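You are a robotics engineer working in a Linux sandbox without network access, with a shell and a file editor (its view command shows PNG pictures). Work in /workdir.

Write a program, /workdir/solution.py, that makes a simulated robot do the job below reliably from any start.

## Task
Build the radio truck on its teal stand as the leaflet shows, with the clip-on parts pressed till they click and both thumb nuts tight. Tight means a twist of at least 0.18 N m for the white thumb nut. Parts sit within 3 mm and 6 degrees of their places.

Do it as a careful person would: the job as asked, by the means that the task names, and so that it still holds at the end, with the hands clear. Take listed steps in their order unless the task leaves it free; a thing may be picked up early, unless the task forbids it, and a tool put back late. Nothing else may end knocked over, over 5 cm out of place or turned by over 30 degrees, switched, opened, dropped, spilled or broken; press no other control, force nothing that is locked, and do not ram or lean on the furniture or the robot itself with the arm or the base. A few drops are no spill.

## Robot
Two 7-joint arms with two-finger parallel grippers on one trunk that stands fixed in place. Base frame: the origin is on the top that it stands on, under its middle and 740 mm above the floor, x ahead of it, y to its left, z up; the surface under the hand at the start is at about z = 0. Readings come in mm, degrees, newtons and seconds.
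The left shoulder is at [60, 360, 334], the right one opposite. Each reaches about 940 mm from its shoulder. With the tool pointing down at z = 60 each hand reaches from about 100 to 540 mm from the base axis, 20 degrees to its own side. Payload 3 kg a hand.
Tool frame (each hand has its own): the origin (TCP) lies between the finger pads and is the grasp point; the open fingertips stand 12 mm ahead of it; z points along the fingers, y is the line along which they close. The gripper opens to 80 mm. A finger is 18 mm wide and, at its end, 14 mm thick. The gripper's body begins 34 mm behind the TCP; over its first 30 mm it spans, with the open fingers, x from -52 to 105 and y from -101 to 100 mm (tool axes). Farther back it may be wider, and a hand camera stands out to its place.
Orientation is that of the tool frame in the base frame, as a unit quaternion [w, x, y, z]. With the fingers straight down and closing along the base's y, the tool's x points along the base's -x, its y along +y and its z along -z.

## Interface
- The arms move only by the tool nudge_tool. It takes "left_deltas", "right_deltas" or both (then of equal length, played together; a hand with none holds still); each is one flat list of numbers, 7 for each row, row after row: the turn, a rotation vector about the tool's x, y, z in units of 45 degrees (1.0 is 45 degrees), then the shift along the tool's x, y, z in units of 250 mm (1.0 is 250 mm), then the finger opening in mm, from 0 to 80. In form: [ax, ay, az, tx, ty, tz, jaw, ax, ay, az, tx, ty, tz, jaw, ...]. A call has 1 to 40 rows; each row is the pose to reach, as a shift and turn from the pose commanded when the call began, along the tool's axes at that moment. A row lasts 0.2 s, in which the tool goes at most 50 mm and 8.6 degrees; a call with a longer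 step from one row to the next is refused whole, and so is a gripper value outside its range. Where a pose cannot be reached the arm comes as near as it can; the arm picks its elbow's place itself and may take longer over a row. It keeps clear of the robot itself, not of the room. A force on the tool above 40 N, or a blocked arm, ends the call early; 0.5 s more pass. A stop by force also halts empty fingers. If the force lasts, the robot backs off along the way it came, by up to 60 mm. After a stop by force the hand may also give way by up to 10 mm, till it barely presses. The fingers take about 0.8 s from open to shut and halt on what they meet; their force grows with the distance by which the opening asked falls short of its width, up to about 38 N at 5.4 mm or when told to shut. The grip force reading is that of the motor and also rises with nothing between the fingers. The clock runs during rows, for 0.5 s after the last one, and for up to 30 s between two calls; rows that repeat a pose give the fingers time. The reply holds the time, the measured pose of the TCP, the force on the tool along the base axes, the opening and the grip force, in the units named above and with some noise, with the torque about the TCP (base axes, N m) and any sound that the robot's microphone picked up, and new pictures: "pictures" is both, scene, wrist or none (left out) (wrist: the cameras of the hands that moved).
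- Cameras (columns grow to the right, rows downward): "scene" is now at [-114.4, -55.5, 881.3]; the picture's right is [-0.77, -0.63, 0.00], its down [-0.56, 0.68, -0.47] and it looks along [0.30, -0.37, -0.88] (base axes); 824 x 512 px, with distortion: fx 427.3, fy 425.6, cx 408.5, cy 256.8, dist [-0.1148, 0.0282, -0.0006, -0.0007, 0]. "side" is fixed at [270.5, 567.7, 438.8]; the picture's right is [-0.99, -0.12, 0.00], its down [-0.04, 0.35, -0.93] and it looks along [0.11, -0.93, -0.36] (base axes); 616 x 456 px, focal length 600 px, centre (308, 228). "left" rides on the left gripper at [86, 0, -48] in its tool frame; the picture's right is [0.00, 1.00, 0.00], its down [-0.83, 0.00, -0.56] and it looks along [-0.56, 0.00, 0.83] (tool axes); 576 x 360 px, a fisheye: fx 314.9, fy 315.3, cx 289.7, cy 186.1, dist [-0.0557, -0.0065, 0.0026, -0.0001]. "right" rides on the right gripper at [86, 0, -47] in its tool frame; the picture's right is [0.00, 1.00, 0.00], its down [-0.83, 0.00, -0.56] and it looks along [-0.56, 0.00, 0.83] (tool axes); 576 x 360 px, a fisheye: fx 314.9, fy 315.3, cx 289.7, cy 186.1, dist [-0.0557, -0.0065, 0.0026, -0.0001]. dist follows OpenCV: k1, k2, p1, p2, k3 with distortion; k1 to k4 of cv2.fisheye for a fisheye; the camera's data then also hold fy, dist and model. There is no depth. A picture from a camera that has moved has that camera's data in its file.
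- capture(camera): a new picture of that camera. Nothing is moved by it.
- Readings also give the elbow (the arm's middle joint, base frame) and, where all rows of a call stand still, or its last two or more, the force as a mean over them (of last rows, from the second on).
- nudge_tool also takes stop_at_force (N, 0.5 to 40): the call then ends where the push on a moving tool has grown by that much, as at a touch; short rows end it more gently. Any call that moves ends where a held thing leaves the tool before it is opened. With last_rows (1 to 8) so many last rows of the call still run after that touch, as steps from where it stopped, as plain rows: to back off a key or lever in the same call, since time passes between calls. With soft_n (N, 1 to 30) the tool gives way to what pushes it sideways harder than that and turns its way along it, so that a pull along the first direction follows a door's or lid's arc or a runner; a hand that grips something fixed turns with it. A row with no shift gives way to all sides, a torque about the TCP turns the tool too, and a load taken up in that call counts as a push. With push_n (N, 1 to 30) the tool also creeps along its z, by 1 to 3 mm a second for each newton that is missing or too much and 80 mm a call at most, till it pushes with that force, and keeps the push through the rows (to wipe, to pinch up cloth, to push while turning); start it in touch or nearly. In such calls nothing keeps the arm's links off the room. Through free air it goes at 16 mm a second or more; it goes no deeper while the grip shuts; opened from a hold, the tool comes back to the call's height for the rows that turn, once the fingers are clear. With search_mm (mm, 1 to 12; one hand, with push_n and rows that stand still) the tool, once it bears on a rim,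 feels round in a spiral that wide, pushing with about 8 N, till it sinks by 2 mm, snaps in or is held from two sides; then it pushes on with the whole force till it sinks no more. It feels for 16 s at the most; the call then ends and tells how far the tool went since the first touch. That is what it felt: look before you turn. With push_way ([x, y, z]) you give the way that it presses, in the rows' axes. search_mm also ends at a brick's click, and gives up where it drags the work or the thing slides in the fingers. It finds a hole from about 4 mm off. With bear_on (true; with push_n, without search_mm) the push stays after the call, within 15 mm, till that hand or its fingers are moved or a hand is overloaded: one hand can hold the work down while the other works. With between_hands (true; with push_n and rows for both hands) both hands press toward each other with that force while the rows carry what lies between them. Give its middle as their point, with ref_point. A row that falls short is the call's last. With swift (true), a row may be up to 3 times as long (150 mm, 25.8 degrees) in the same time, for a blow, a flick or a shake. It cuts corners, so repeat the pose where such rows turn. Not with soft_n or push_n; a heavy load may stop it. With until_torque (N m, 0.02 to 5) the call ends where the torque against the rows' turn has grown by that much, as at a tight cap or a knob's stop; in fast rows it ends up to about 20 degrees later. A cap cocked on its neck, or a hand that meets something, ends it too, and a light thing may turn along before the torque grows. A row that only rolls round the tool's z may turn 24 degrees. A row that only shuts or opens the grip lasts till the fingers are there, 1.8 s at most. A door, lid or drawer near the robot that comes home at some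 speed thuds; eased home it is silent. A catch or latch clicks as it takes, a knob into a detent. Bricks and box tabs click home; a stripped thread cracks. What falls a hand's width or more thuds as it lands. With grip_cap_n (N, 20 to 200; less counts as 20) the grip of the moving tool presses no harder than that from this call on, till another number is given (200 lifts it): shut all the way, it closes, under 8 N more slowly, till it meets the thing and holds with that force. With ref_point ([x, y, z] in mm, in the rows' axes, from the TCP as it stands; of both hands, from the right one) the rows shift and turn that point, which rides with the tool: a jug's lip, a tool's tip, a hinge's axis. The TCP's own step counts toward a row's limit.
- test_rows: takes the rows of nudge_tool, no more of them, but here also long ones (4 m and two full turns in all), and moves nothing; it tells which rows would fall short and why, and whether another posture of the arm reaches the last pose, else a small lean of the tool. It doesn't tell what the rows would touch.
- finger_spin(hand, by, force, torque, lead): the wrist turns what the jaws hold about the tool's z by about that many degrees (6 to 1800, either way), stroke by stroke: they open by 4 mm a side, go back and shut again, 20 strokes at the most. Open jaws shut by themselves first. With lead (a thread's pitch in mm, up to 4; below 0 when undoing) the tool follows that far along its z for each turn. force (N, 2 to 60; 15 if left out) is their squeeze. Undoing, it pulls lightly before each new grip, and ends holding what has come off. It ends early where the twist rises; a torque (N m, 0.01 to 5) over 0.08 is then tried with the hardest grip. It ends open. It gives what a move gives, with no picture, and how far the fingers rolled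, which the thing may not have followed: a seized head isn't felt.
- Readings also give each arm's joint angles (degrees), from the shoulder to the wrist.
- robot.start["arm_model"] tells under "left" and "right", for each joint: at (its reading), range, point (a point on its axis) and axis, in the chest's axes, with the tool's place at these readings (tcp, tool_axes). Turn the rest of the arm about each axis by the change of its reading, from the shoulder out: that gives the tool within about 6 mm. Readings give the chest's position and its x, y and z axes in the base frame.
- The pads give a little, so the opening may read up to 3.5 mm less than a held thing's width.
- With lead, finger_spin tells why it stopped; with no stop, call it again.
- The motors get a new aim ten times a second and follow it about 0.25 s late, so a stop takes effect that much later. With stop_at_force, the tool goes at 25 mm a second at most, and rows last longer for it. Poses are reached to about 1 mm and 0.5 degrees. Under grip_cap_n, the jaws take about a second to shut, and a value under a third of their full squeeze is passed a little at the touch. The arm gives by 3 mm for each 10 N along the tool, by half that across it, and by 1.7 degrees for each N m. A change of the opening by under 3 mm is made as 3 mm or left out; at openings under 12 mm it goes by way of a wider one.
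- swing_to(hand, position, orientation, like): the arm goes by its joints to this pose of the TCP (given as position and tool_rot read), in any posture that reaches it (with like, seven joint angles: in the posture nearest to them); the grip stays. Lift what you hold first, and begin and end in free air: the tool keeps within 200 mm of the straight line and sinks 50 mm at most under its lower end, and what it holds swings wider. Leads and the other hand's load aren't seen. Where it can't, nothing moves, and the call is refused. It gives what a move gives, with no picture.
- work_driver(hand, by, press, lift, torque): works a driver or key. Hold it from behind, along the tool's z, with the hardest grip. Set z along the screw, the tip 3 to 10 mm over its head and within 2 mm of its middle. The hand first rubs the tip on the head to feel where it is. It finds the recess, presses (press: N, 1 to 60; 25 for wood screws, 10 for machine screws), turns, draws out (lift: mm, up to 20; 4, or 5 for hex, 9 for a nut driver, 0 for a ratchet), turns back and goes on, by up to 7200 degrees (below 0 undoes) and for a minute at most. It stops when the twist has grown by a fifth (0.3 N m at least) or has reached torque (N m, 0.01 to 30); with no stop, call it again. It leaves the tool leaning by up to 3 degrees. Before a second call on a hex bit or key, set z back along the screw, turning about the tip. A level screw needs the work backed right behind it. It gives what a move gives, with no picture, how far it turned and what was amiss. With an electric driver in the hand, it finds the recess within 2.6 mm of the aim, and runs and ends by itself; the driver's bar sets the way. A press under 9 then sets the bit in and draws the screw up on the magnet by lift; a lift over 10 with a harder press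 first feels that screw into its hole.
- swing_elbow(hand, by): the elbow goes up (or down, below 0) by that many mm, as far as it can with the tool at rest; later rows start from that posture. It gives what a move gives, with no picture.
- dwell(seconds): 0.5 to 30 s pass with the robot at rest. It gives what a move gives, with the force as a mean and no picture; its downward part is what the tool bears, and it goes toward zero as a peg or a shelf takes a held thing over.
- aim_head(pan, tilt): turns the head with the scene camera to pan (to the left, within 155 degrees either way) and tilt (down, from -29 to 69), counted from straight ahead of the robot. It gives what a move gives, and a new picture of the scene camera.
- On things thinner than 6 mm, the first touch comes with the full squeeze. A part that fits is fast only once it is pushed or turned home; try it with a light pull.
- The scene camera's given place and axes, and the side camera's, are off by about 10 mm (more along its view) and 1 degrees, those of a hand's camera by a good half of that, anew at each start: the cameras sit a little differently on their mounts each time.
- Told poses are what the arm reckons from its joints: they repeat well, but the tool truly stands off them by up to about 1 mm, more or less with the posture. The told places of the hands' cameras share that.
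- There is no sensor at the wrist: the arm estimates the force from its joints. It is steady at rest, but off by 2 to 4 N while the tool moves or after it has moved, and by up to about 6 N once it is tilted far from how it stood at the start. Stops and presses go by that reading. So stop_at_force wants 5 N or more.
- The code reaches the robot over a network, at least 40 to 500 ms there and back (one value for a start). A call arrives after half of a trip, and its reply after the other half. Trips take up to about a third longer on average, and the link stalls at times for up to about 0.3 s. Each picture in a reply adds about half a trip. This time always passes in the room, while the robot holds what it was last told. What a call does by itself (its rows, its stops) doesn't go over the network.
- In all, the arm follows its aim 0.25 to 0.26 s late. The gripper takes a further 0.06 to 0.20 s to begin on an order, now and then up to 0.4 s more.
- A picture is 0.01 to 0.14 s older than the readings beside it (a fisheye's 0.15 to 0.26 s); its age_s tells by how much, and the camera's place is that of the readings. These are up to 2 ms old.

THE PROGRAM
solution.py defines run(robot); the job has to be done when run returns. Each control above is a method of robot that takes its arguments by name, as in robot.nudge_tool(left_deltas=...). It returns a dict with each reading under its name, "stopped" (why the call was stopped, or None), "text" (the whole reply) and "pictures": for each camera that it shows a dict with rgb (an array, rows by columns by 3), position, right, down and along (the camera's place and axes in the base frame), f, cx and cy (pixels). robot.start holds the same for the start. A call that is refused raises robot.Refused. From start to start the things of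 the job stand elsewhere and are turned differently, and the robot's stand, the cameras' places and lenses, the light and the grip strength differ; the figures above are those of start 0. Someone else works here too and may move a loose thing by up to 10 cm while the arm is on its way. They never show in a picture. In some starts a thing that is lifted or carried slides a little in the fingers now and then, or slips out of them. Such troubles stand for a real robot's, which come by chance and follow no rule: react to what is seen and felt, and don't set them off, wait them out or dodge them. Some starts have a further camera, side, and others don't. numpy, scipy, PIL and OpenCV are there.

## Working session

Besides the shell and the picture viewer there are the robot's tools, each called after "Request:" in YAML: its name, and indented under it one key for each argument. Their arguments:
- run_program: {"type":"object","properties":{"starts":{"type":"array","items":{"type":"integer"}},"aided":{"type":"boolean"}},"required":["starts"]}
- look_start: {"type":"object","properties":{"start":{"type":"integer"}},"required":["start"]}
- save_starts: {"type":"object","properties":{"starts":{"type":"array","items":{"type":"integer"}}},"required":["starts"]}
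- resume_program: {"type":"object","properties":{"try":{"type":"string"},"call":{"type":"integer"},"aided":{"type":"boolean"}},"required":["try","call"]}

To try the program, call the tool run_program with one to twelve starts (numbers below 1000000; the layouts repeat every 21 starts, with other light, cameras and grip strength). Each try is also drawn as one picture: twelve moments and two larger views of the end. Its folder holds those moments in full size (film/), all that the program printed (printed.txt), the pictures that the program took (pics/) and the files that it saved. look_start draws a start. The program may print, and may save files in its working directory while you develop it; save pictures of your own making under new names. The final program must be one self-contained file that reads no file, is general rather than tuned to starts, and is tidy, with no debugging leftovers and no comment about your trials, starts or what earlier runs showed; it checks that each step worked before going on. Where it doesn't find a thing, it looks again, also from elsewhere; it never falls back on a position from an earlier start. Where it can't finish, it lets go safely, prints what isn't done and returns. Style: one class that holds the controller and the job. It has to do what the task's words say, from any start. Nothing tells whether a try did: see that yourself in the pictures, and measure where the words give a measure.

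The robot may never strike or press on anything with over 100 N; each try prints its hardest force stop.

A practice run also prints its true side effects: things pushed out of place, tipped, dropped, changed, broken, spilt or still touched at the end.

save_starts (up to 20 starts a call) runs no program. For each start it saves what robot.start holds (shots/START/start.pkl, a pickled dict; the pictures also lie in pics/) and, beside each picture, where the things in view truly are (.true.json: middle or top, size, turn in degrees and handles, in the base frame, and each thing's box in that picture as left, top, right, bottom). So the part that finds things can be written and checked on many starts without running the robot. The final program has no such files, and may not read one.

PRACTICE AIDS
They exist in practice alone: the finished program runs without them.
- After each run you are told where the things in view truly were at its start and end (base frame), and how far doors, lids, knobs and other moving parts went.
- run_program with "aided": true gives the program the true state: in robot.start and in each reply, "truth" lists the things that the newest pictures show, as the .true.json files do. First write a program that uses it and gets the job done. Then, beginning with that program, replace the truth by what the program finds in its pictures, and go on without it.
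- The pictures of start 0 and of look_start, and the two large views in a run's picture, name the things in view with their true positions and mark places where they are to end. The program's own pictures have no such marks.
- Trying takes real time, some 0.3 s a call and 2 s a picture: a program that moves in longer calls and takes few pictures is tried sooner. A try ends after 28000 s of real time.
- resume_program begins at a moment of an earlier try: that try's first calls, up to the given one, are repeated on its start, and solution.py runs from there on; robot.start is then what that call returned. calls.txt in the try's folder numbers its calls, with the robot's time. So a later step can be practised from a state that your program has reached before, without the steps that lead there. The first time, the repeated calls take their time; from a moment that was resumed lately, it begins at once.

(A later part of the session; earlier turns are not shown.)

```bash
cd /workdir; cat src/80_job.py src/75_seat.py
```

```text
    # ------------------------------------------------------------ the job

    def shift_aside(self, part, better_than=np.inf, shunned=None):
        """Moves the part to a better spot, or else one that blocks it. Tells whether anything was tried."""
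        plan = self.plan_shift(part, shunned)
        if plan is None:
            other = better_than == np.inf and not shunned and self.blocker(part)
            return bool(other) and self.shift_aside(other, shunned=part)
        if plan.after > better_than:
            return False
        self.note("shift", part.kind, plan.arm.name, plan.cost, plan.after, plan.rest[:2, 3])
        self.attempt(self.move, part, plan)
        return True

    def ready(self, part):
        """Shifts parts till this one can go straight to its seat, and gives the plan for that, or None."""
        for _ in range(6):
            if part.state == "lost" and not self.seek(part):
                return None
            plan = self.plan_fitting(part)
            if (plan and plan.cost < 2.6) or not self.shift_aside(part, plan.cost - 0.8 if plan else np.inf):
                return plan
        return None

    def clear_site(self):
        """Moves away the parts that the truck would cover or hem in."""
        for part in sorted(self.parts[1:], key=lambda each: each.state == "loose" and -apply(each.frame, each.shape.corners)[:, 2].max()):
            for _ in range(4):
                if part.state != "loose" or self.truck_distance(part) > 110:
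                    break
                plan = self.plan_fitting(part) if self.truck_distance(part) > (70 if part.kind == "aerial" else 12) else None
                if plan and plan.cost < 3:
                    break
                before = part.frame
                if not self.shift_aside(part, plan.cost - 0.8 if plan else np.inf) or apart(before, part.frame)[0] > 30:
                    break

    def choose_twin(self, part):
        """Of two like parts that are still to be fitted, makes the handier one the part."""
        twin = next((each for each in self.parts[part.step + 1:] if each.kind == part.kind), None)
        if twin and twin.state == part.state == "loose":
            costs = []
            for _ in range(2):
                costs.append(sum(plan.cost if plan else 6 for plan in map(self.plan_fitting, (part, twin))))
                if len(costs) == 1 or costs[1] > costs[0]:
                    part.frame, part.views, twin.frame, twin.views = twin.frame, twin.views, part.frame, part.views

    def attempt(self, action, *arguments):
        """Carries an action out; if a part slips out of the fingers on the way, says so and draws the hands back."""
        try:
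            action(*arguments)
        except InterruptedError as slip:
            print(slip)
            for arm in self.arms:
                self.retreat(arm)

    def advance(self, part):
        """Does what is next for a part that is not yet home."""
        if part.state == "fitted":
            return self.retighten(part) if part.kind == "nut" else self.thumb(part)
        self.choose_twin(part)
        plan = self.ready(part)
        if plan:
            self.note("==", part.kind, plan.arm.name, plan.cost, untwist(plan.hold @ inv(DOWN)).round().astype(int).tolist(),
                      plan.gap, plan.slack, [int(np.degrees(np.arccos(-way.goal[2, 2]))) for way in (plan.pick, plan.place)])
            views = self.preview(part, plan)
            if self.take(part, plan) and self.carry(plan):
                self.deliver(part, plan, views)

    def fit_part(self, part):
        """Tells whether the part could be brought home."""
        for _ in range(10):
            if not part.home:
                self.attempt(self.advance, part)
        return part.home

    def build(self):
        if not self.find_stand():
            print("The teal stand is not in sight, so nothing is built.")
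            return
        self.take_stock()
        for part in self.parts:
            if part.state == "lost":
                self.seek(part)
        self.clear_site()
        self.assemble()

    def assemble(self):
        done = all(self.fit_part(part) for part in self.parts)
        for arm in self.arms:
            self.park(arm)
        print("The truck is built." if done else "Not fitted: " + ", ".join(part.kind for part in self.parts if not part.home))


def run(robot):
    TruckBuilder(robot).build()

    # ------------------------------------------------------------ pressing

    def plan_touch(self, arm, place, presses, neighbour=PARK, shunned=None):
        """How the arm best rests its fingertips on one of the points given in the place's frame, or None.

        If a point is shunned, the hand leaves room round it for the other one."""
        frames, openings = touch_frames(presses)
        frames = place @ frames
        relief = make_relief(self.things(), self.fixtures, frames[:, :2, 3])
        costs = room_costs(relief, shift(z=3) @ frames, openings, TOUCHING)[0]
        if shunned is not None:
            points = PALM @ frames[:, :3, :3].transpose(0, 2, 1) + frames[:, None, :3, 3]
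            wrists = frames[:, :3, 3] - 207 * frames[:, :3, 2]
            costs += (np.maximum(0, 90 - norm(points[..., :2] - shunned[:2], axis=2).min(1))
                      + np.maximum(0, 175 - norm(wrists[:, :2] - shunned[:2], axis=1)) / 3) / 30
        plan = self.approach(arm, frames, costs, neighbour=neighbour)
        if plan:
            plan.arm, plan.frame, plan.opening = arm, inv(place) @ plan.goal, openings[plan.index]
        return plan

    def far_post(self, part):
        return (-90 * np.sign(part.seat[0, 3]), 0, 65.2), 3, 0

    def plan_steadying(self, part, arm, posture):
        """How the other hand holds the far end of the chassis down while the arm stands in this posture."""
        return self.plan_touch(self.other(arm), part.carrier.frame, [self.far_post(part)], posture)

    def reach_down(self, plan, goal):
        """Brings the hovering hand's fingertips just over the spot that they are to press."""
        self.set_jaw(plan.arm, plan.opening)
        return (self.glide(plan.arm, shift(z=12) @ goal) and self.glide(plan.arm, shift(z=2) @ goal, rest=2, stop_at_force=12)
                or self.shun(plan.arm, plan))

    def steady(self, part, arm):
        """Rests the other hand on the far post if pressing the part would tip the chassis.

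        Gives the (arm, frame) pairs that are to push along with the arm, or None if the other hand can't get there."""
        if part.kind not in OUTBOARD:
            return []
        plan = self.plan_steadying(part, arm, self.joints(arm))
        self.note("steady", plan and plan.cost)
        if plan and self.hover_beside(plan.arm, plan) and self.reach_down(plan, plan.goal):
            return [(plan.arm, plan.goal)]
        return None

    def push(self, hands, force):
        """Pushes each (arm, frame) down with about that force, and eases off."""
        shares = np.r_[np.linspace(0.15, 1, 7), 1, 1]
        self.play([(arm, [shift(*share * give(goal, force)) @ goal for share in shares]) for arm, goal in hands],
                  stop_at_force=min(force + 8, 39))
        self.note("pushed", *[x for arm, goal in hands for x in (self.tool(arm)[:3, 3] - goal[:3, 3], self.force(arm)[2])])
        self.play([(arm, list(between(arm.aim, shift(z=0.5) @ goal, (0.3, 0.6, 1, 1)))) for arm, goal in hands])

    def peck(self, arm, goal, helpers):
        """Lifts the held part off the studs and winds it lightly down toward the goal. Gives how far above that it bears."""
        shares = np.r_[np.arange(1, 15) / 14, 1, 1]
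        heights = np.r_[7, 7, 7, 7, 4.7 - 4.5 * shares]
        circles = np.r_[np.zeros(4), 0.8 * (1 - shares ** 2) * np.exp(16j * shares)]
        frames = [shift(step.real, step.imag, height) @ goal for step, height in zip(circles, heights)]
        frames[:2] = [shift(z=goal[2, 3] + 7 - arm.aim[2, 3]) @ arm.aim] * 2
        along = [(helper, [shift(z=0.35 * (min(height, 5) - 3)) @ rest for height in heights]) for helper, rest in helpers]
        self.play([(arm, frames)] + along, stop_at_force=22)
        return self.tool(arm)[2, 3] - goal[2, 3]

    def clip(self, part, arm, goal, again):
        """Feels for the studs with the held part till it sinks onto them, and presses it on. Tells whether it was pressed.

        The first time, the expected height of the studs is trusted; again, only what is felt."""
        clicks, helpers, top = self.clicks(), self.steady(part, arm), -np.inf if again else STUD
        if helpers is not None or part.kind not in OVERHANGING:
            heights = []
            for place in peck_places():
                height = self.peck(arm, shift(*place) @ goal, helpers or [])
                top = max(top, height)
                heights.append(height)
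                if height < top - 1.4 or self.clicks() > clicks:
                    break
            self.note("pecks", heights, "at", place @ goal[:3, :3], (self.tool(arm)[:3, 3] - goal[:3, 3]) * [1, 1, 0] @ goal[:3, :3])
        if helpers is not None:
            self.push([(arm, shift(*self.tool(arm)[:3, 3] - goal[:3, 3]) @ goal)] + helpers, 30 if again else 24)
        self.park(self.other(arm))
        part.home = self.clicks() > clicks
        return helpers is not None

    def plan_thumbing(self, part):
        plans = []
        for arm in self.arms:
            post = apply(part.carrier.frame, self.far_post(part)[0]) if part.kind in OUTBOARD else None
            plan = self.plan_touch(arm, part.frame, PRESSES[part.kind], shunned=post)
            if plan and post is not None:
                helper = self.plan_steadying(part, arm, plan.posture)
                plan.cost += helper.cost if helper else np.inf
            plans += [plan] if plan and np.isfinite(plan.cost) else []
        return min(plans, key=lambda plan: plan.cost, default=None)

    def thumb(self, part):
        """Presses a part that rests on its seat home with the fingertips; if it does not click, it is to be taken off again."""
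        plan, clicks = self.plan_thumbing(part), self.clicks()
        if plan and self.hover(plan.arm, plan):
            self.note("thumb", part.kind, plan.arm.name, plan.cost, untwist(plan.frame @ inv(DOWN)), plan.opening)
            goal = self.locate(part, [self.look(plan.arm)]) @ plan.frame
            helpers = self.steady(part, plan.arm) if self.reach_down(plan, goal) else None
            for force in (24, 32):
                if helpers is not None and self.clicks() == clicks:
                    self.push([(plan.arm, goal)] + helpers, force)
            self.park(self.other(plan.arm))
            self.retreat(plan.arm)
        part.home = self.clicks() > clicks
        if not part.home:
            part.state = "loose"

    # ------------------------------------------------------------ seating parts

    def preview(self, part, plan):
        """Pictures of the seat taken with the empty hand from where it will bring the part, which would hide it."""
        arm, views = plan.arm, []
        if part.kind in HIDING and self.hover(arm, plan.place):
            arm.jaw = plan.width + 2 * plan.slack
            for height in (60, 30, 15):
                self.glide(arm, shift(z=height + ENTRIES.get(part.kind, 4)) @ plan.place.goal)
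                views.append(self.look(arm))
        return views

    def align(self, arm, heights, views):
        """Brings the held part down over its seat in stages, looking at both. Gives the seat as it was seen, or None."""
        part = arm.load
        for height in heights:
            view = self.look(arm)
            self.check_grip(arm, view)
            view.blockers.append((part.shape, view.tool @ inv(part.grip)))
            views.append(view)
            seat = self.locate(part, views)
            if not self.glide(arm, shift(z=height) @ seat @ part.grip, rest=2, **{"stop_at_force": 10} if height < 20 else {}):
                return None
        return seat

    def lower(self, arm, seat, height):
        """Lets the held part down to this height over its seat, circling where it catches. Tells whether it got there."""
        part = arm.load
        for stage in dict.fromkeys((max(height, ENTRIES.get(part.kind, 4) - 6), height)):
            goal = shift(z=stage) @ seat @ part.grip
            for radius in (1.5, 2.8, 0):
                self.glide(arm, goal, pace=3, rest=2, stop_at_force=6)
                caught = self.tool(arm)[2, 3] - goal[2, 3]
                self.note("lower", stage, caught, self.force(arm))
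                if caught < 1.5:
                    break
                if not radius:
                    return False
                self.play([(arm, [shift(z=caught - 1.3) @ step @ goal for step in spiral(radius)])], stop_at_force=15)
            if stage > 3 and self.tipped(part, seat, self.look(arm)):
                return False
        return True

    def tighten(self, arm, part, seat):
        """Spins the nut, which is between the fingers on its thread, down till it is tight."""
        arm.load, part.frame, part.state, turns = None, seat, "fitted", 0
        rise = arm.aim[2, 3] - (seat @ part.grip)[2, 3]
        for torque in (0.25, 0.25, 0.25, 0.25, 0.2):
            reply = self.call("finger_spin", hand=arm.name, by=720, force=20, torque=torque, lead=PITCH)
            arm.aim, arm.jaw = self.tool(arm), self.state[arm.name + "_gripper_width"]
            turns += reply["fingers rolled"] / 360
            self.note("spin", turns, untwist(inv(seat) @ arm.aim)[:3])
            if reply["stopped"]:
                part.home = "twist" in reply["stopped"]
                break
            centre = apply(seat, part.grip[:3, 3]) + [0, 0, max(0, rise - turns * PITCH)]
            self.glide(arm, shift(*centre - arm.aim[:3, 3]) @ arm.aim, rest=2)
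        self.set_jaw(arm, part.width + 14)
        self.retreat(arm)

    def retighten(self, part):
        """Takes hold of a nut that is on its post but not yet tight, and spins it on."""
        plan = self.plan_fitting(part)
        if plan and self.hover(plan.arm, plan.place):
            seat, part.grip = self.locate(part, [self.look(plan.arm)]), inv(part.frame) @ plan.place.goal
            self.set_jaw(plan.arm, plan.width + 14)
            if self.glide(plan.arm, shift(z=1.5) @ seat @ part.grip, rest=2, stop_at_force=10):
                self.tighten(plan.arm, part, seat)
                self.inspect(part, plan.arm)

    def deliver(self, part, plan, views):
        """Seats the part that hangs over its place, presses or screws it home if it can, and lets go."""
        arm, entry = plan.arm, ENTRIES.get(part.kind, 4)
        part.grip = part.shape.symmetries[plan.place.index] @ part.grip
        for again in (False, True, True):
            seat = self.align(arm, (entry + 25, entry + 7, entry + 3)[again:], views)
            if seat is None:
                break
            if part.kind in CLIPPED:
                pressed = self.clip(part, arm, seat @ part.grip, again)
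                seated = part.home or (part.kind not in OVERHANGING and (again or not pressed))
                if not (pressed or seated):
                    break
            else:
                seated = self.lower(arm, seat, THREAD if part.kind == "nut" else 2 if part.kind in AXLES else 0)
            if seated:
                if part.kind == "nut":
                    self.tighten(arm, part, seat)
                else:
                    self.let_go(arm, plan.slack, "fitted", seat)
                return self.inspect(part, arm)
            self.glide(arm, shift(z=entry + 12) @ seat @ part.grip, pace=6)
        self.shun(arm, plan.place)
        return self.put_back(plan)
```

```bash
cd /workdir; cat src/55_find.py src/70_handle.py src/60_plan.py
```

```text
    # ------------------------------------------------------------ keeping track of the parts

    def open_table(self, chart, border):
        points = np.dstack([chart.grid, np.full(chart.seen.shape, 5)])
        free = depths(self.easel, points.reshape(-1, 3)).min(1).reshape(chart.seen.shape) > 0
        return free & (points[..., 1] > self.wall - 10) & (points[..., 1] < border)

    def assign(self, chart, views, parts, border, tumbled):
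        """Gives the lost parts the places at which the chart shows them."""
        kinds, allowed = [part.kind for part in parts], self.open_table(chart, border)
        for kind, frame, _ in find_parts(chart, views, self.kit, kinds, self.things(), allowed, tumbled):
            part = next(part for part in parts if part.kind == kind and part.state == "lost")
            part.frame, part.state = frame, "loose"
            part.views = best_views(views, apply(frame, part.shape.middle), 5)

    def take_stock(self):
        """Finds the wall, the leaflets and the parts."""
        views = self.look_round()
        x, y = self.stand.frame[:2, 3]
        chart = make_map(views, (-30, y - 620), (x + 340, y + 470))
        self.set_room(find_wall(chart, y - 450) or self.wall, find_easels(chart, x + 150) or [(x + 170, -1500, 1500)], self.border)
        for step, (kind, carrier, place) in enumerate(STEPS):
            carrier = next(part for part in self.parts + [self.stand] if part.kind == carrier)
            self.parts.append(Record(kind=kind, shape=self.kit[kind], carrier=carrier, seat=shift(*place), step=step,
                                     state="lost", home=False, frame=None))
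        self.assign(chart, views, self.parts, self.border - 15, False)

    def seek(self, part):
        """Looks for a lost part round where it was last seen, then all over the table. Tells whether it was found."""
        x, y = self.stand.frame[:2, 3]
        whole = np.array([-30, self.wall - 60]), np.array([x + 340, self.border + 220])
        areas = [(*whole, 340), (*whole, 260)]
        if part.frame is not None:
            middle = apply(part.frame, part.shape.middle)[:2]
            areas.insert(0, (middle - 125 - part.shape.radius, middle + 125 + part.shape.radius, 250))
        for low, high, distance in areas:
            cells, views = self.table_cells(low, high), []
            wanted = np.full(len(cells), 3.5)
            for arm in sorted(self.arms, key=lambda arm: strain(norm((low + high) / 2 - arm.chain.points[0, :2]))):
                if np.maximum(wanted, 0).sum() > 0.3 * len(cells):
                    views += self.survey(arm, cells, wanted, distance)
            self.review(views)
            lost = [each for each in self.parts if each.state == "lost"]
            self.assign(make_map(views, low, high), views, lost, self.border + 220, True)
            self.note("seek", part.kind, len(views), [(each.kind, each.state) for each in lost])
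            if part.state != "lost":
                return True
        return False

    def review(self, views):
        """Counts those loose parts as lost that the pictures should show and do not."""
        for part in self.parts:
            near = part.state == "loose" and best_views(views, apply(part.frame, part.shape.middle), 4)
            if near and support(near, part.shape, part.frame, self.things(part))[1] > 60:
                if merit_of(near, part.shape, settle(near, part.shape, part.frame, self.things(part)), self.things(part)) < 0.4:
                    part.state = "lost"

    def check_place(self, part, view):
        """Refits a loose part to a new picture. Tells whether it still lies about where it was thought to."""
        others = self.things(part)
        if support([view], part.shape, part.frame, others)[1] < 15:
            return True
        frame = pin_down([view], part.shape, part.frame, others, 6)
        merit = merit_of([view], part.shape, frame, others)
        views = part.views + [view]
        if merit_of(part.views, part.shape, frame, others) > merit_of(part.views, part.shape, part.frame, others) - 0.25:
            frame = pin_down(views, part.shape, frame, others, 1.5)
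        else:
            views = [view]
        self.note("place", part.kind, merit, untwist(inv(part.frame) @ frame), len(views))
        if merit < 0.4:
            return False
        part.frame, part.views = min(frame @ part.shape.symmetries, key=lambda each: apart(each, part.frame)[1]), views
        return True

    def check_grip(self, arm, view):
        """Follows the held part if a new picture shows that it has slid. Tells whether the picture shows it in the hand."""
        part = arm.load
        if len(part.marks[0]) < 20:
            return True
        slide, score = track(view, part.marks)
        self.note("grip", untwist(slide)[[0, 2, 4]], score, "SLID" * (not np.allclose(slide, np.eye(4))))
        part.grip, part.marks = part.grip @ inv(slide), (apply(slide, part.marks[0]), part.marks[1] @ slide[:3, :3].T)
        return score > 0.1

    def locate(self, part, views):
        """The part's seat as the pictures show it, by its carrier and all that is clipped to that."""
        carrier = part.carrier
        group = [carrier] + [each for each in self.parts if each.home and each.carrier is carrier and each.kind in CLIPPED]
        members = [(each.shape, each.seat if each is not carrier else np.eye(4)) for each in group]
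        frame = fit(views, members, carrier.frame, (1.5, 1.5, 0.7, 0.3, 0.3, 0.7), others=self.things(*group))
        self.note("carrier", untwist(inv(carrier.frame) @ frame), support(views, carrier.shape, frame, self.things(carrier)))
        return frame @ part.seat

    def tipped(self, part, seat, view):
        """Whether the picture shows the truck tipped over the stand's edge toward the held part's seat."""
        side, correction = np.sign(part.seat[0, 3]) or 1, seat @ inv(self.seat_frame(part))
        view.blockers.append((part.shape, view.tool @ inv(part.grip)))
        scores = []
        for angle in np.arange(0, 8, 0.5) * side:
            edge = self.stand.frame @ shift(42 * side, 0, 33)
            truck = [(each.shape, correction @ edge @ turn("y", angle) @ inv(edge) @ each.frame)
                     for each in self.parts if each.state == "fitted"]
            scores.append(sum(np.prod(support([view], *member, truck[:index] + truck[index + 1:], 0.4))
                              for index, member in enumerate(truck)))
        self.note("tipped", np.round(scores[::2]).astype(int).tolist())
        return max(scores[4:]) > 1.2 * max(scores[:3]) + 10

    def inspect(self, part, arm):
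        """Looks at a part that has been let go on its seat. If it is not to be seen there, it counts as lost."""
        seat, part.frame = part.frame, self.seat_frame(part)
        others, views = self.things(part), [self.look(arm)]
        frame = fit(views, [(part.shape, np.eye(4))], seat, (2, 2, 2, 2, 2, 3), others=others)
        self.note("inspect", part.kind, part.home, untwist(inv(seat) @ frame), support(views, part.shape, frame, others, 0.4),
                  paint_support(views, part.shape, frame, others))
        part.home = part.home or part.kind not in CLIPPED + ("nut",)

    # ------------------------------------------------------------ taking and leaving parts

    def take(self, part, plan):
        """Looks at the part again, grips it as planned and lifts it. Tells whether it hangs in the hand."""
        arm, opening = plan.arm, plan.width + 2 * plan.gap
        part.frame = plan.start
        if not self.hover(arm, plan.pick):
            return False
        arm.jaw = opening
        for height, options in ((40, {}), (0, {"stop_at_force": 12})):
            if not self.check_place(part, self.look(arm)):
                part.state = "lost"
                return False
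            goal = part.frame @ plan.hold
            if max(np.divide(apart(plan.pick.goal, goal), (4, 12))) > 1:
                self.note("replan", apart(plan.pick.goal, goal))
                return False
            if not self.glide(arm, shift(*height * arm.slant, height) @ goal, rest=2, **options):
                return self.shun(arm, plan.pick)
        width = self.set_jaw(arm, 0)
        miss = untwist(inv(goal) @ self.tool(arm))
        self.note("shut", width, plan.width, self.state[arm.name + "_grasp_force"], miss)
        if not -2 < plan.width - width < (24 if part.kind in AXLES else 4):
            self.set_jaw(arm, opening)
            part.views = []
            return self.shun(arm, plan.pick)
        part.grip, part.width = plan.hold @ twist(miss * [1, 0, 1, 0, 1, 0]), plan.width
        part.state, part.home, arm.load = "held", False, part
        part.marks = imprint(self.look(arm), part.shape, arm.aim @ inv(part.grip))
        self.retreat(arm)
        return True

    def let_go(self, arm, slack, state, frame):
        part, arm.load = arm.load, None
        part.frame, part.state, part.views = frame, state, []
        for opening in np.r_[np.arange(self.state[arm.name + "_gripper_width"] + 6, part.width + 1, 4), part.width + 2 * slack]:
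            self.set_jaw(arm, opening)
        self.retreat(arm)

    def set_down(self, arm, goal, slack, frame):
        """Lowers the held part till it bears on the table, at the goal at the latest, and leaves it there."""
        self.glide(arm, shift(*25 * arm.slant, 25) @ goal, stop_at_force=20)
        self.glide(arm, shift(z=-0.5) @ goal, rest=2, stop_at_force=9)
        self.let_go(arm, slack, "loose", frame)

    def put_back(self, plan):
        """Returns the held part to where it was taken from or, if no way leads there, to whatever lies under the hand."""
        arm = plan.arm
        self.note("put back")
        if any(self.hover(arm, plan.pick) for _ in range(3)):
            return self.set_down(arm, plan.pick.goal, plan.gap, plan.start)
        frame, arm.top = arm.aim @ inv(arm.load.grip), arm.aim[2, 3]
        self.glide(arm, shift(z=-apply(frame, arm.load.shape.corners)[:, 2].min()) @ arm.aim, pace=10, stop_at_force=8)
        return self.let_go(arm, plan.gap, "lost", arm.aim @ inv(arm.load.grip))

    def carry(self, plan):
        """Brings the held part over its planned place. If that fails, or the part has slid far, puts it back."""
        if self.hover(plan.arm, plan.place) and self.check_grip(plan.arm, self.look(plan.arm)):
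            distance, angle = apart(plan.arm.load.grip, plan.hold)
            if distance < 8 and angle < 12:
                return True
        self.shun(plan.arm, plan.pick)
        self.put_back(plan)
        return False

    def move(self, part, plan):
        if self.take(part, plan) and self.carry(plan):
            self.set_down(plan.arm, plan.target @ part.grip, plan.slack, plan.rest)

    # ------------------------------------------------------------ planning a move

    def approach(self, arm, frames, costs, load=None, neighbour=PARK, slant=np.zeros(2)):
        """The best way down to one of the tool frames: its index, cost, lowest posture and hovering posture; or None."""
        low, high = self.gauge(arm, None, True, neighbour), self.gauge(arm, load, False, neighbour)
        distances = norm((frames[:, :3, 3] - 207 * frames[:, :3, 2])[:, :2] - arm.chain.points[0, :2], axis=1)
        for failed, frame in self.failures:
            alike = (norm(frames[:, :3, 3] - frame[:3, 3], axis=1) < 25) & ((frames * frame)[:, :3, :3].sum((1, 2)) > 2.8)
            costs = costs + 1.2 * alike * (failed is arm)
        chosen = np.flatnonzero(np.isfinite(costs) & (distances < 850))
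        chosen = chosen[np.argsort(costs[chosen] + strain(distances[chosen]))[:24]]
        if len(chosen) == 0:
            return None
        joints, extra = self.postures(arm, frames[chosen], low)
        extra += costs[chosen, None]
        for goal, style in np.argwhere(np.isfinite(extra))[np.argsort(extra[np.isfinite(extra)])[:8]]:
            way = [shift(*rise * slant, rise) @ frames[chosen[goal]] for rise in range(15, 250, 15)]
            line, miss = follow(arm.chain, joints[goal, style], way)
            fine, (room, robot) = np.cumprod((miss < 0.5) & (np.minimum(*low(line)) > 6)), high(line)
            hovers = np.flatnonzero(fine * (room > 12) * (robot > min(5, robot[0] - 2)) * (np.arange(len(line)) > 2))
            if len(hovers):
                hover = line[hovers[(np.minimum(robot, 25) - np.arange(len(line)))[hovers].argmax()]]
                return Record(index=chosen[goal], goal=frames[chosen[goal]], cost=extra[goal, style], slant=slant,
                              posture=joints[goal, style], hover=hover)
        return None

    def plan(self, part, starts, targets, things, lean=180, arms=None):
        """The cheapest way for an arm to take the part from one of the starts to one of the targets, or None.

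        starts and targets are each frames and their costs; at the target the tool leans by at most lean."""
        holds, best = self.holds[part.kind], None
        picks, places = starts[0][:, None] @ holds.frames, targets[0][:, None] @ holds.frames
        extra = np.reshape(targets[1], (-1, 1)) + np.where(-places[..., 2, 2] < np.cos(np.radians(lean)), np.inf, 0)
        bounds = holds.costs + tilt_costs(picks).min(0) + (tilt_costs(places) + extra).min(0)
        middles = [(frames @ np.r_[part.shape.middle, 1])[:, :2] for frames in (starts[0], targets[0])]
        spans = [np.vstack([each - part.shape.radius, each + part.shape.radius]) for each in middles]
        there = make_relief(things, self.fixtures, spans[1])
        cornered = depths(self.mounts, np.c_[middles[0], np.full(len(starts[0]), 90)]).min(1).max() < 70
        for slant in np.array([(0, 0), (0, 0.8), (0, -0.8), (0.8, 0)])[:4 if cornered else 1]:
            around = make_relief(things, self.fixtures, spans[0], slant)
            for bearing in dict.fromkeys(holds.bearings[np.argsort(bounds)[:np.isfinite(bounds).sum()]]):
                group = np.flatnonzero((holds.bearings == bearing) & np.isfinite(bounds))
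                if best and bounds[group].min() + np.min(starts[1]) > best.cost - 0.4:
                    break
                taking, gaps = room_costs(around, picks[:, group], holds.widths[group], TAKING)
                taking += np.reshape(starts[1], (-1, 1))
                possible = np.isfinite(taking.min(0))
                group, taking, gaps = group[possible], taking[:, possible], gaps[:, possible]
                leaving, slacks = room_costs(there, places[:, group], holds.widths[group], LEAVING)
                leaving += extra[:, group]
                costs = holds.costs[group] + taking.min(0) + leaving.min(0)
                chosen = next((i for i in np.argsort(costs) if np.isfinite(costs[i]) and hold_fits(holds, group[i])), None)
                for arm in arms or self.arms if chosen is not None and not (best and costs[chosen] > best.cost - 0.2) else ():
                    index = group[chosen]
                    load = part.shape, inv(holds.frames[index])
                    pick = self.approach(arm, picks[:, index], taking[:, chosen], load, slant=slant)
                    place = pick and self.approach(arm, places[:, index], leaving[:, chosen], load)
                    if place and not (best and holds.costs[index] + pick.cost + place.cost > best.cost):
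                        best = Record(arm=arm, cost=holds.costs[index] + pick.cost + place.cost, pick=pick, place=place,
                                      start=starts[0][pick.index], target=targets[0][place.index],
                                      hold=holds.frames[index], width=holds.widths[index],
                                      gap=gaps[pick.index, chosen], slack=slacks[place.index, chosen])
            if best:
                break
        return best

    def seat_frame(self, part):
        carrier = part.carrier
        return (carrier.frame if carrier.state == "fitted" else self.seat_frame(carrier)) @ part.seat

    def things_then(self, part):
        """What else will stand about when the part's turn comes."""
        waiting = [each for each in self.parts[:part.step] if each.state != "fitted"]
        return self.things(part, *waiting) + [(each.shape, self.seat_frame(each)) for each in waiting]

    def plan_fitting(self, part, starts=None):
        """The plan that takes the part straight to its seat when its turn comes, from where it lies or from one of the starts."""
        symmetries, seat = part.shape.symmetries, self.seat_frame(part)
        arms = [self.arms[int(seat[1, 3] < self.stand.frame[1, 3])]] if part.kind in OUTBOARD else self.arms
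        lean = 2 if part.kind == "nut" else 66 if part.kind in CLIPPED else 26
        return self.plan(part, starts or (part.frame @ symmetries, 0), (seat @ symmetries, 0), self.things_then(part), lean, arms)

    def free_spots(self, part, pose, shunned=None):
        """Frames at which the part could rest in this pose on the best free spots of the table, and their costs."""
        x, y = self.stand.frame[:2, 3]
        things = self.things(part) + [(each.shape, self.seat_frame(each)) for each in self.parts if each.state != "fitted"]
        spots = np.mgrid[130:x + 170:15, max(self.wall + 80, y - 480):self.border - 30:15].reshape(2, -1).T
        relief = make_relief(things, self.fixtures, spots)
        low, tall = (cv2.distanceTransform((relief.widened[0] < height).astype(np.uint8), cv2.DIST_L2, 3) for height in (2, 44))
        turns = spins("z", 12) @ pose
        points = thinned_points(part.shape.skin, 8) @ turns[:, :3, :3].transpose(0, 2, 1) + turns[:, None, :3, 3]
        cells = (spots[:, None, None] + points[..., :2] - relief.low).astype(int)
        room, high = low[cells[..., 0], cells[..., 1]].min(2), points[..., 2].max() > 44
        costs = np.where(room > 9, 2 * np.maximum(0, 1 - room / (70 if high else 35)) ** 2, np.inf)
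        costs += (np.maximum(0, 1 - tall[tuple((spots - relief.low).astype(int).T)] / 125)
                  + norm(spots - part.frame[:2, 3], axis=1) / 1500)[:, None]
        if shunned:
            costs[norm(spots - apply(shunned.frame, shunned.shape.middle)[:2], axis=1) < (140 if high else 80)] = np.inf
        left, right = (strain(norm(spots - arm.chain.points[0, :2], axis=1)) for arm in self.arms)
        free, chosen = costs.min(1), []
        for strains in [left + right, left, left + right, right] * 3:
            if np.isfinite(free.min()):
                chosen.append((free + 2 * strains).argmin())
                free[norm(spots - spots[chosen[-1]], axis=1) < 60] = np.inf
        pairs = [(spot, yaw) for spot in chosen for yaw in range(12) if costs[spot, yaw] < costs[spot].min() + 1]
        return (np.reshape([shift(*spots[spot]) @ turns[yaw] for spot, yaw in pairs], (-1, 4, 4)),
                np.array([costs[pair] for pair in pairs]))

    def plan_setting(self, part, starts, frames, costs, things):
        """The plan that sets the part down at one of the frames; one that is being turned over may be let go leaning."""
        turned = (starts[0][0] @ part.shape.symmetries)[:, 2, :3] @ frames[0, 2, :3] < 0.8
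        leans = [0, -12, 12, -28, 28][:1 if not turned.all() else 5 if part.shape.centre[2] < 10 else 3]
        targets = np.concatenate([frames @ turn("y", lean) for lean in leans])
        targets[:, 2, 3] = -(targets[:, 2, :3] @ part.shape.corners.T).min(1)
        plan = self.plan(part, starts, (targets, np.add.outer(np.abs(leans) / 15, costs).ravel()), things)
        if plan:
            plan.rest = frames[plan.place.index % len(frames)]
        return plan

    def plan_next(self, part, frames, costs):
        """The plan that would follow if the part rested at the best of the frames: to its seat, or else to stand it up."""
        plan = self.plan_fitting(part, (frames, costs))
        if plan or (frames[0] @ part.shape.symmetries)[:, 2, 2].max() > 0.9:
            return plan
        stands, extra = self.free_spots(part, part.shape.templates[0].pose)
        return len(stands) and self.plan_setting(part, (frames, costs), stands[::2], extra[::2] + 2, self.things_then(part))

    def plan_shift(self, part, shunned=None):
        """A plan that puts the part on a free spot, upright if it can, from where its way is easier; or None.

        Its "after" is the cost of the move that would follow."""
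        here, things, found = (part.frame @ part.shape.symmetries, 0), self.things(part), []
        poses = [template.pose for template in part.shape.templates]
        now = max(range(len(poses)), key=lambda index: (here[0][:, 2, :3] @ poses[index][2, :3]).max())
        quarters = [index for index, pose in enumerate(poses) if abs(pose[2, 2]) < 0.3 and poses[now][2, 2] < -0.5]
        for index in dict.fromkeys([now] * int(part.kind in UNSTEADY and poses[now][2, 2] > -0.5) + [0] + quarters + [now]):
            frames, costs = self.free_spots(part, poses[index], shunned)
            for attempt in range(5):
                if len(frames) == 0:
                    break
                after = self.plan_next(part, frames, costs) if index == now and attempt < 4 else None
                chosen = [after.pick.index] if after else np.arange(len(frames))
                plan = self.plan_setting(part, here, frames[chosen], costs[chosen], things)
                if plan:
                    after = after or self.plan_next(part, plan.rest[None], 0)
                    plan.after = after.cost - costs[chosen][0] * (len(chosen) == 1) if after else 20
                    if after:
                        return plan
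                    found.append(plan)
                elif not after:
                    break
                tried = (plan.rest if plan else frames[chosen[0]])[:2, 3]
                rest = norm(frames[:, :2, 3] - tried, axis=1) > 40
                frames, costs = frames[rest], costs[rest]
        return min(found, key=lambda plan: plan.cost, default=None)

    def blocker(self, part):
        """A loose part that leaves the hand too little room at this one, or None."""
        here = part.frame @ part.shape.symmetries, 0
        tree, gaps = cKDTree(apply(part.frame, part.shape.skin)[:, :2]), []
        others = [each for each in self.parts if each.state == "loose" and each is not part]
        for each in others:
            points = apply(each.frame, each.shape.skin)
            gaps.append((tree.query(points[:, :2])[0] / np.where(points[:, 2] > 42, 130, 45)).min())
        near = [others[index] for index in np.argsort(gaps) if gaps[index] < 1]
        if not self.plan(part, here, (here[0], 0), self.things(part, *near)):
            return None
        return next((each for each in near if self.plan(part, here, (here[0], 0), self.things(part, each))), near[0] if near else None)

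    def truck_distance(self, part):
        """How far the part lies from the outline of the finished truck."""
        points = abs(apply(inv(self.stand.frame) @ part.frame, part.shape.skin)[:, :2]) - [128, 54]
        return norm(np.maximum(points, 0), axis=1).min()
```

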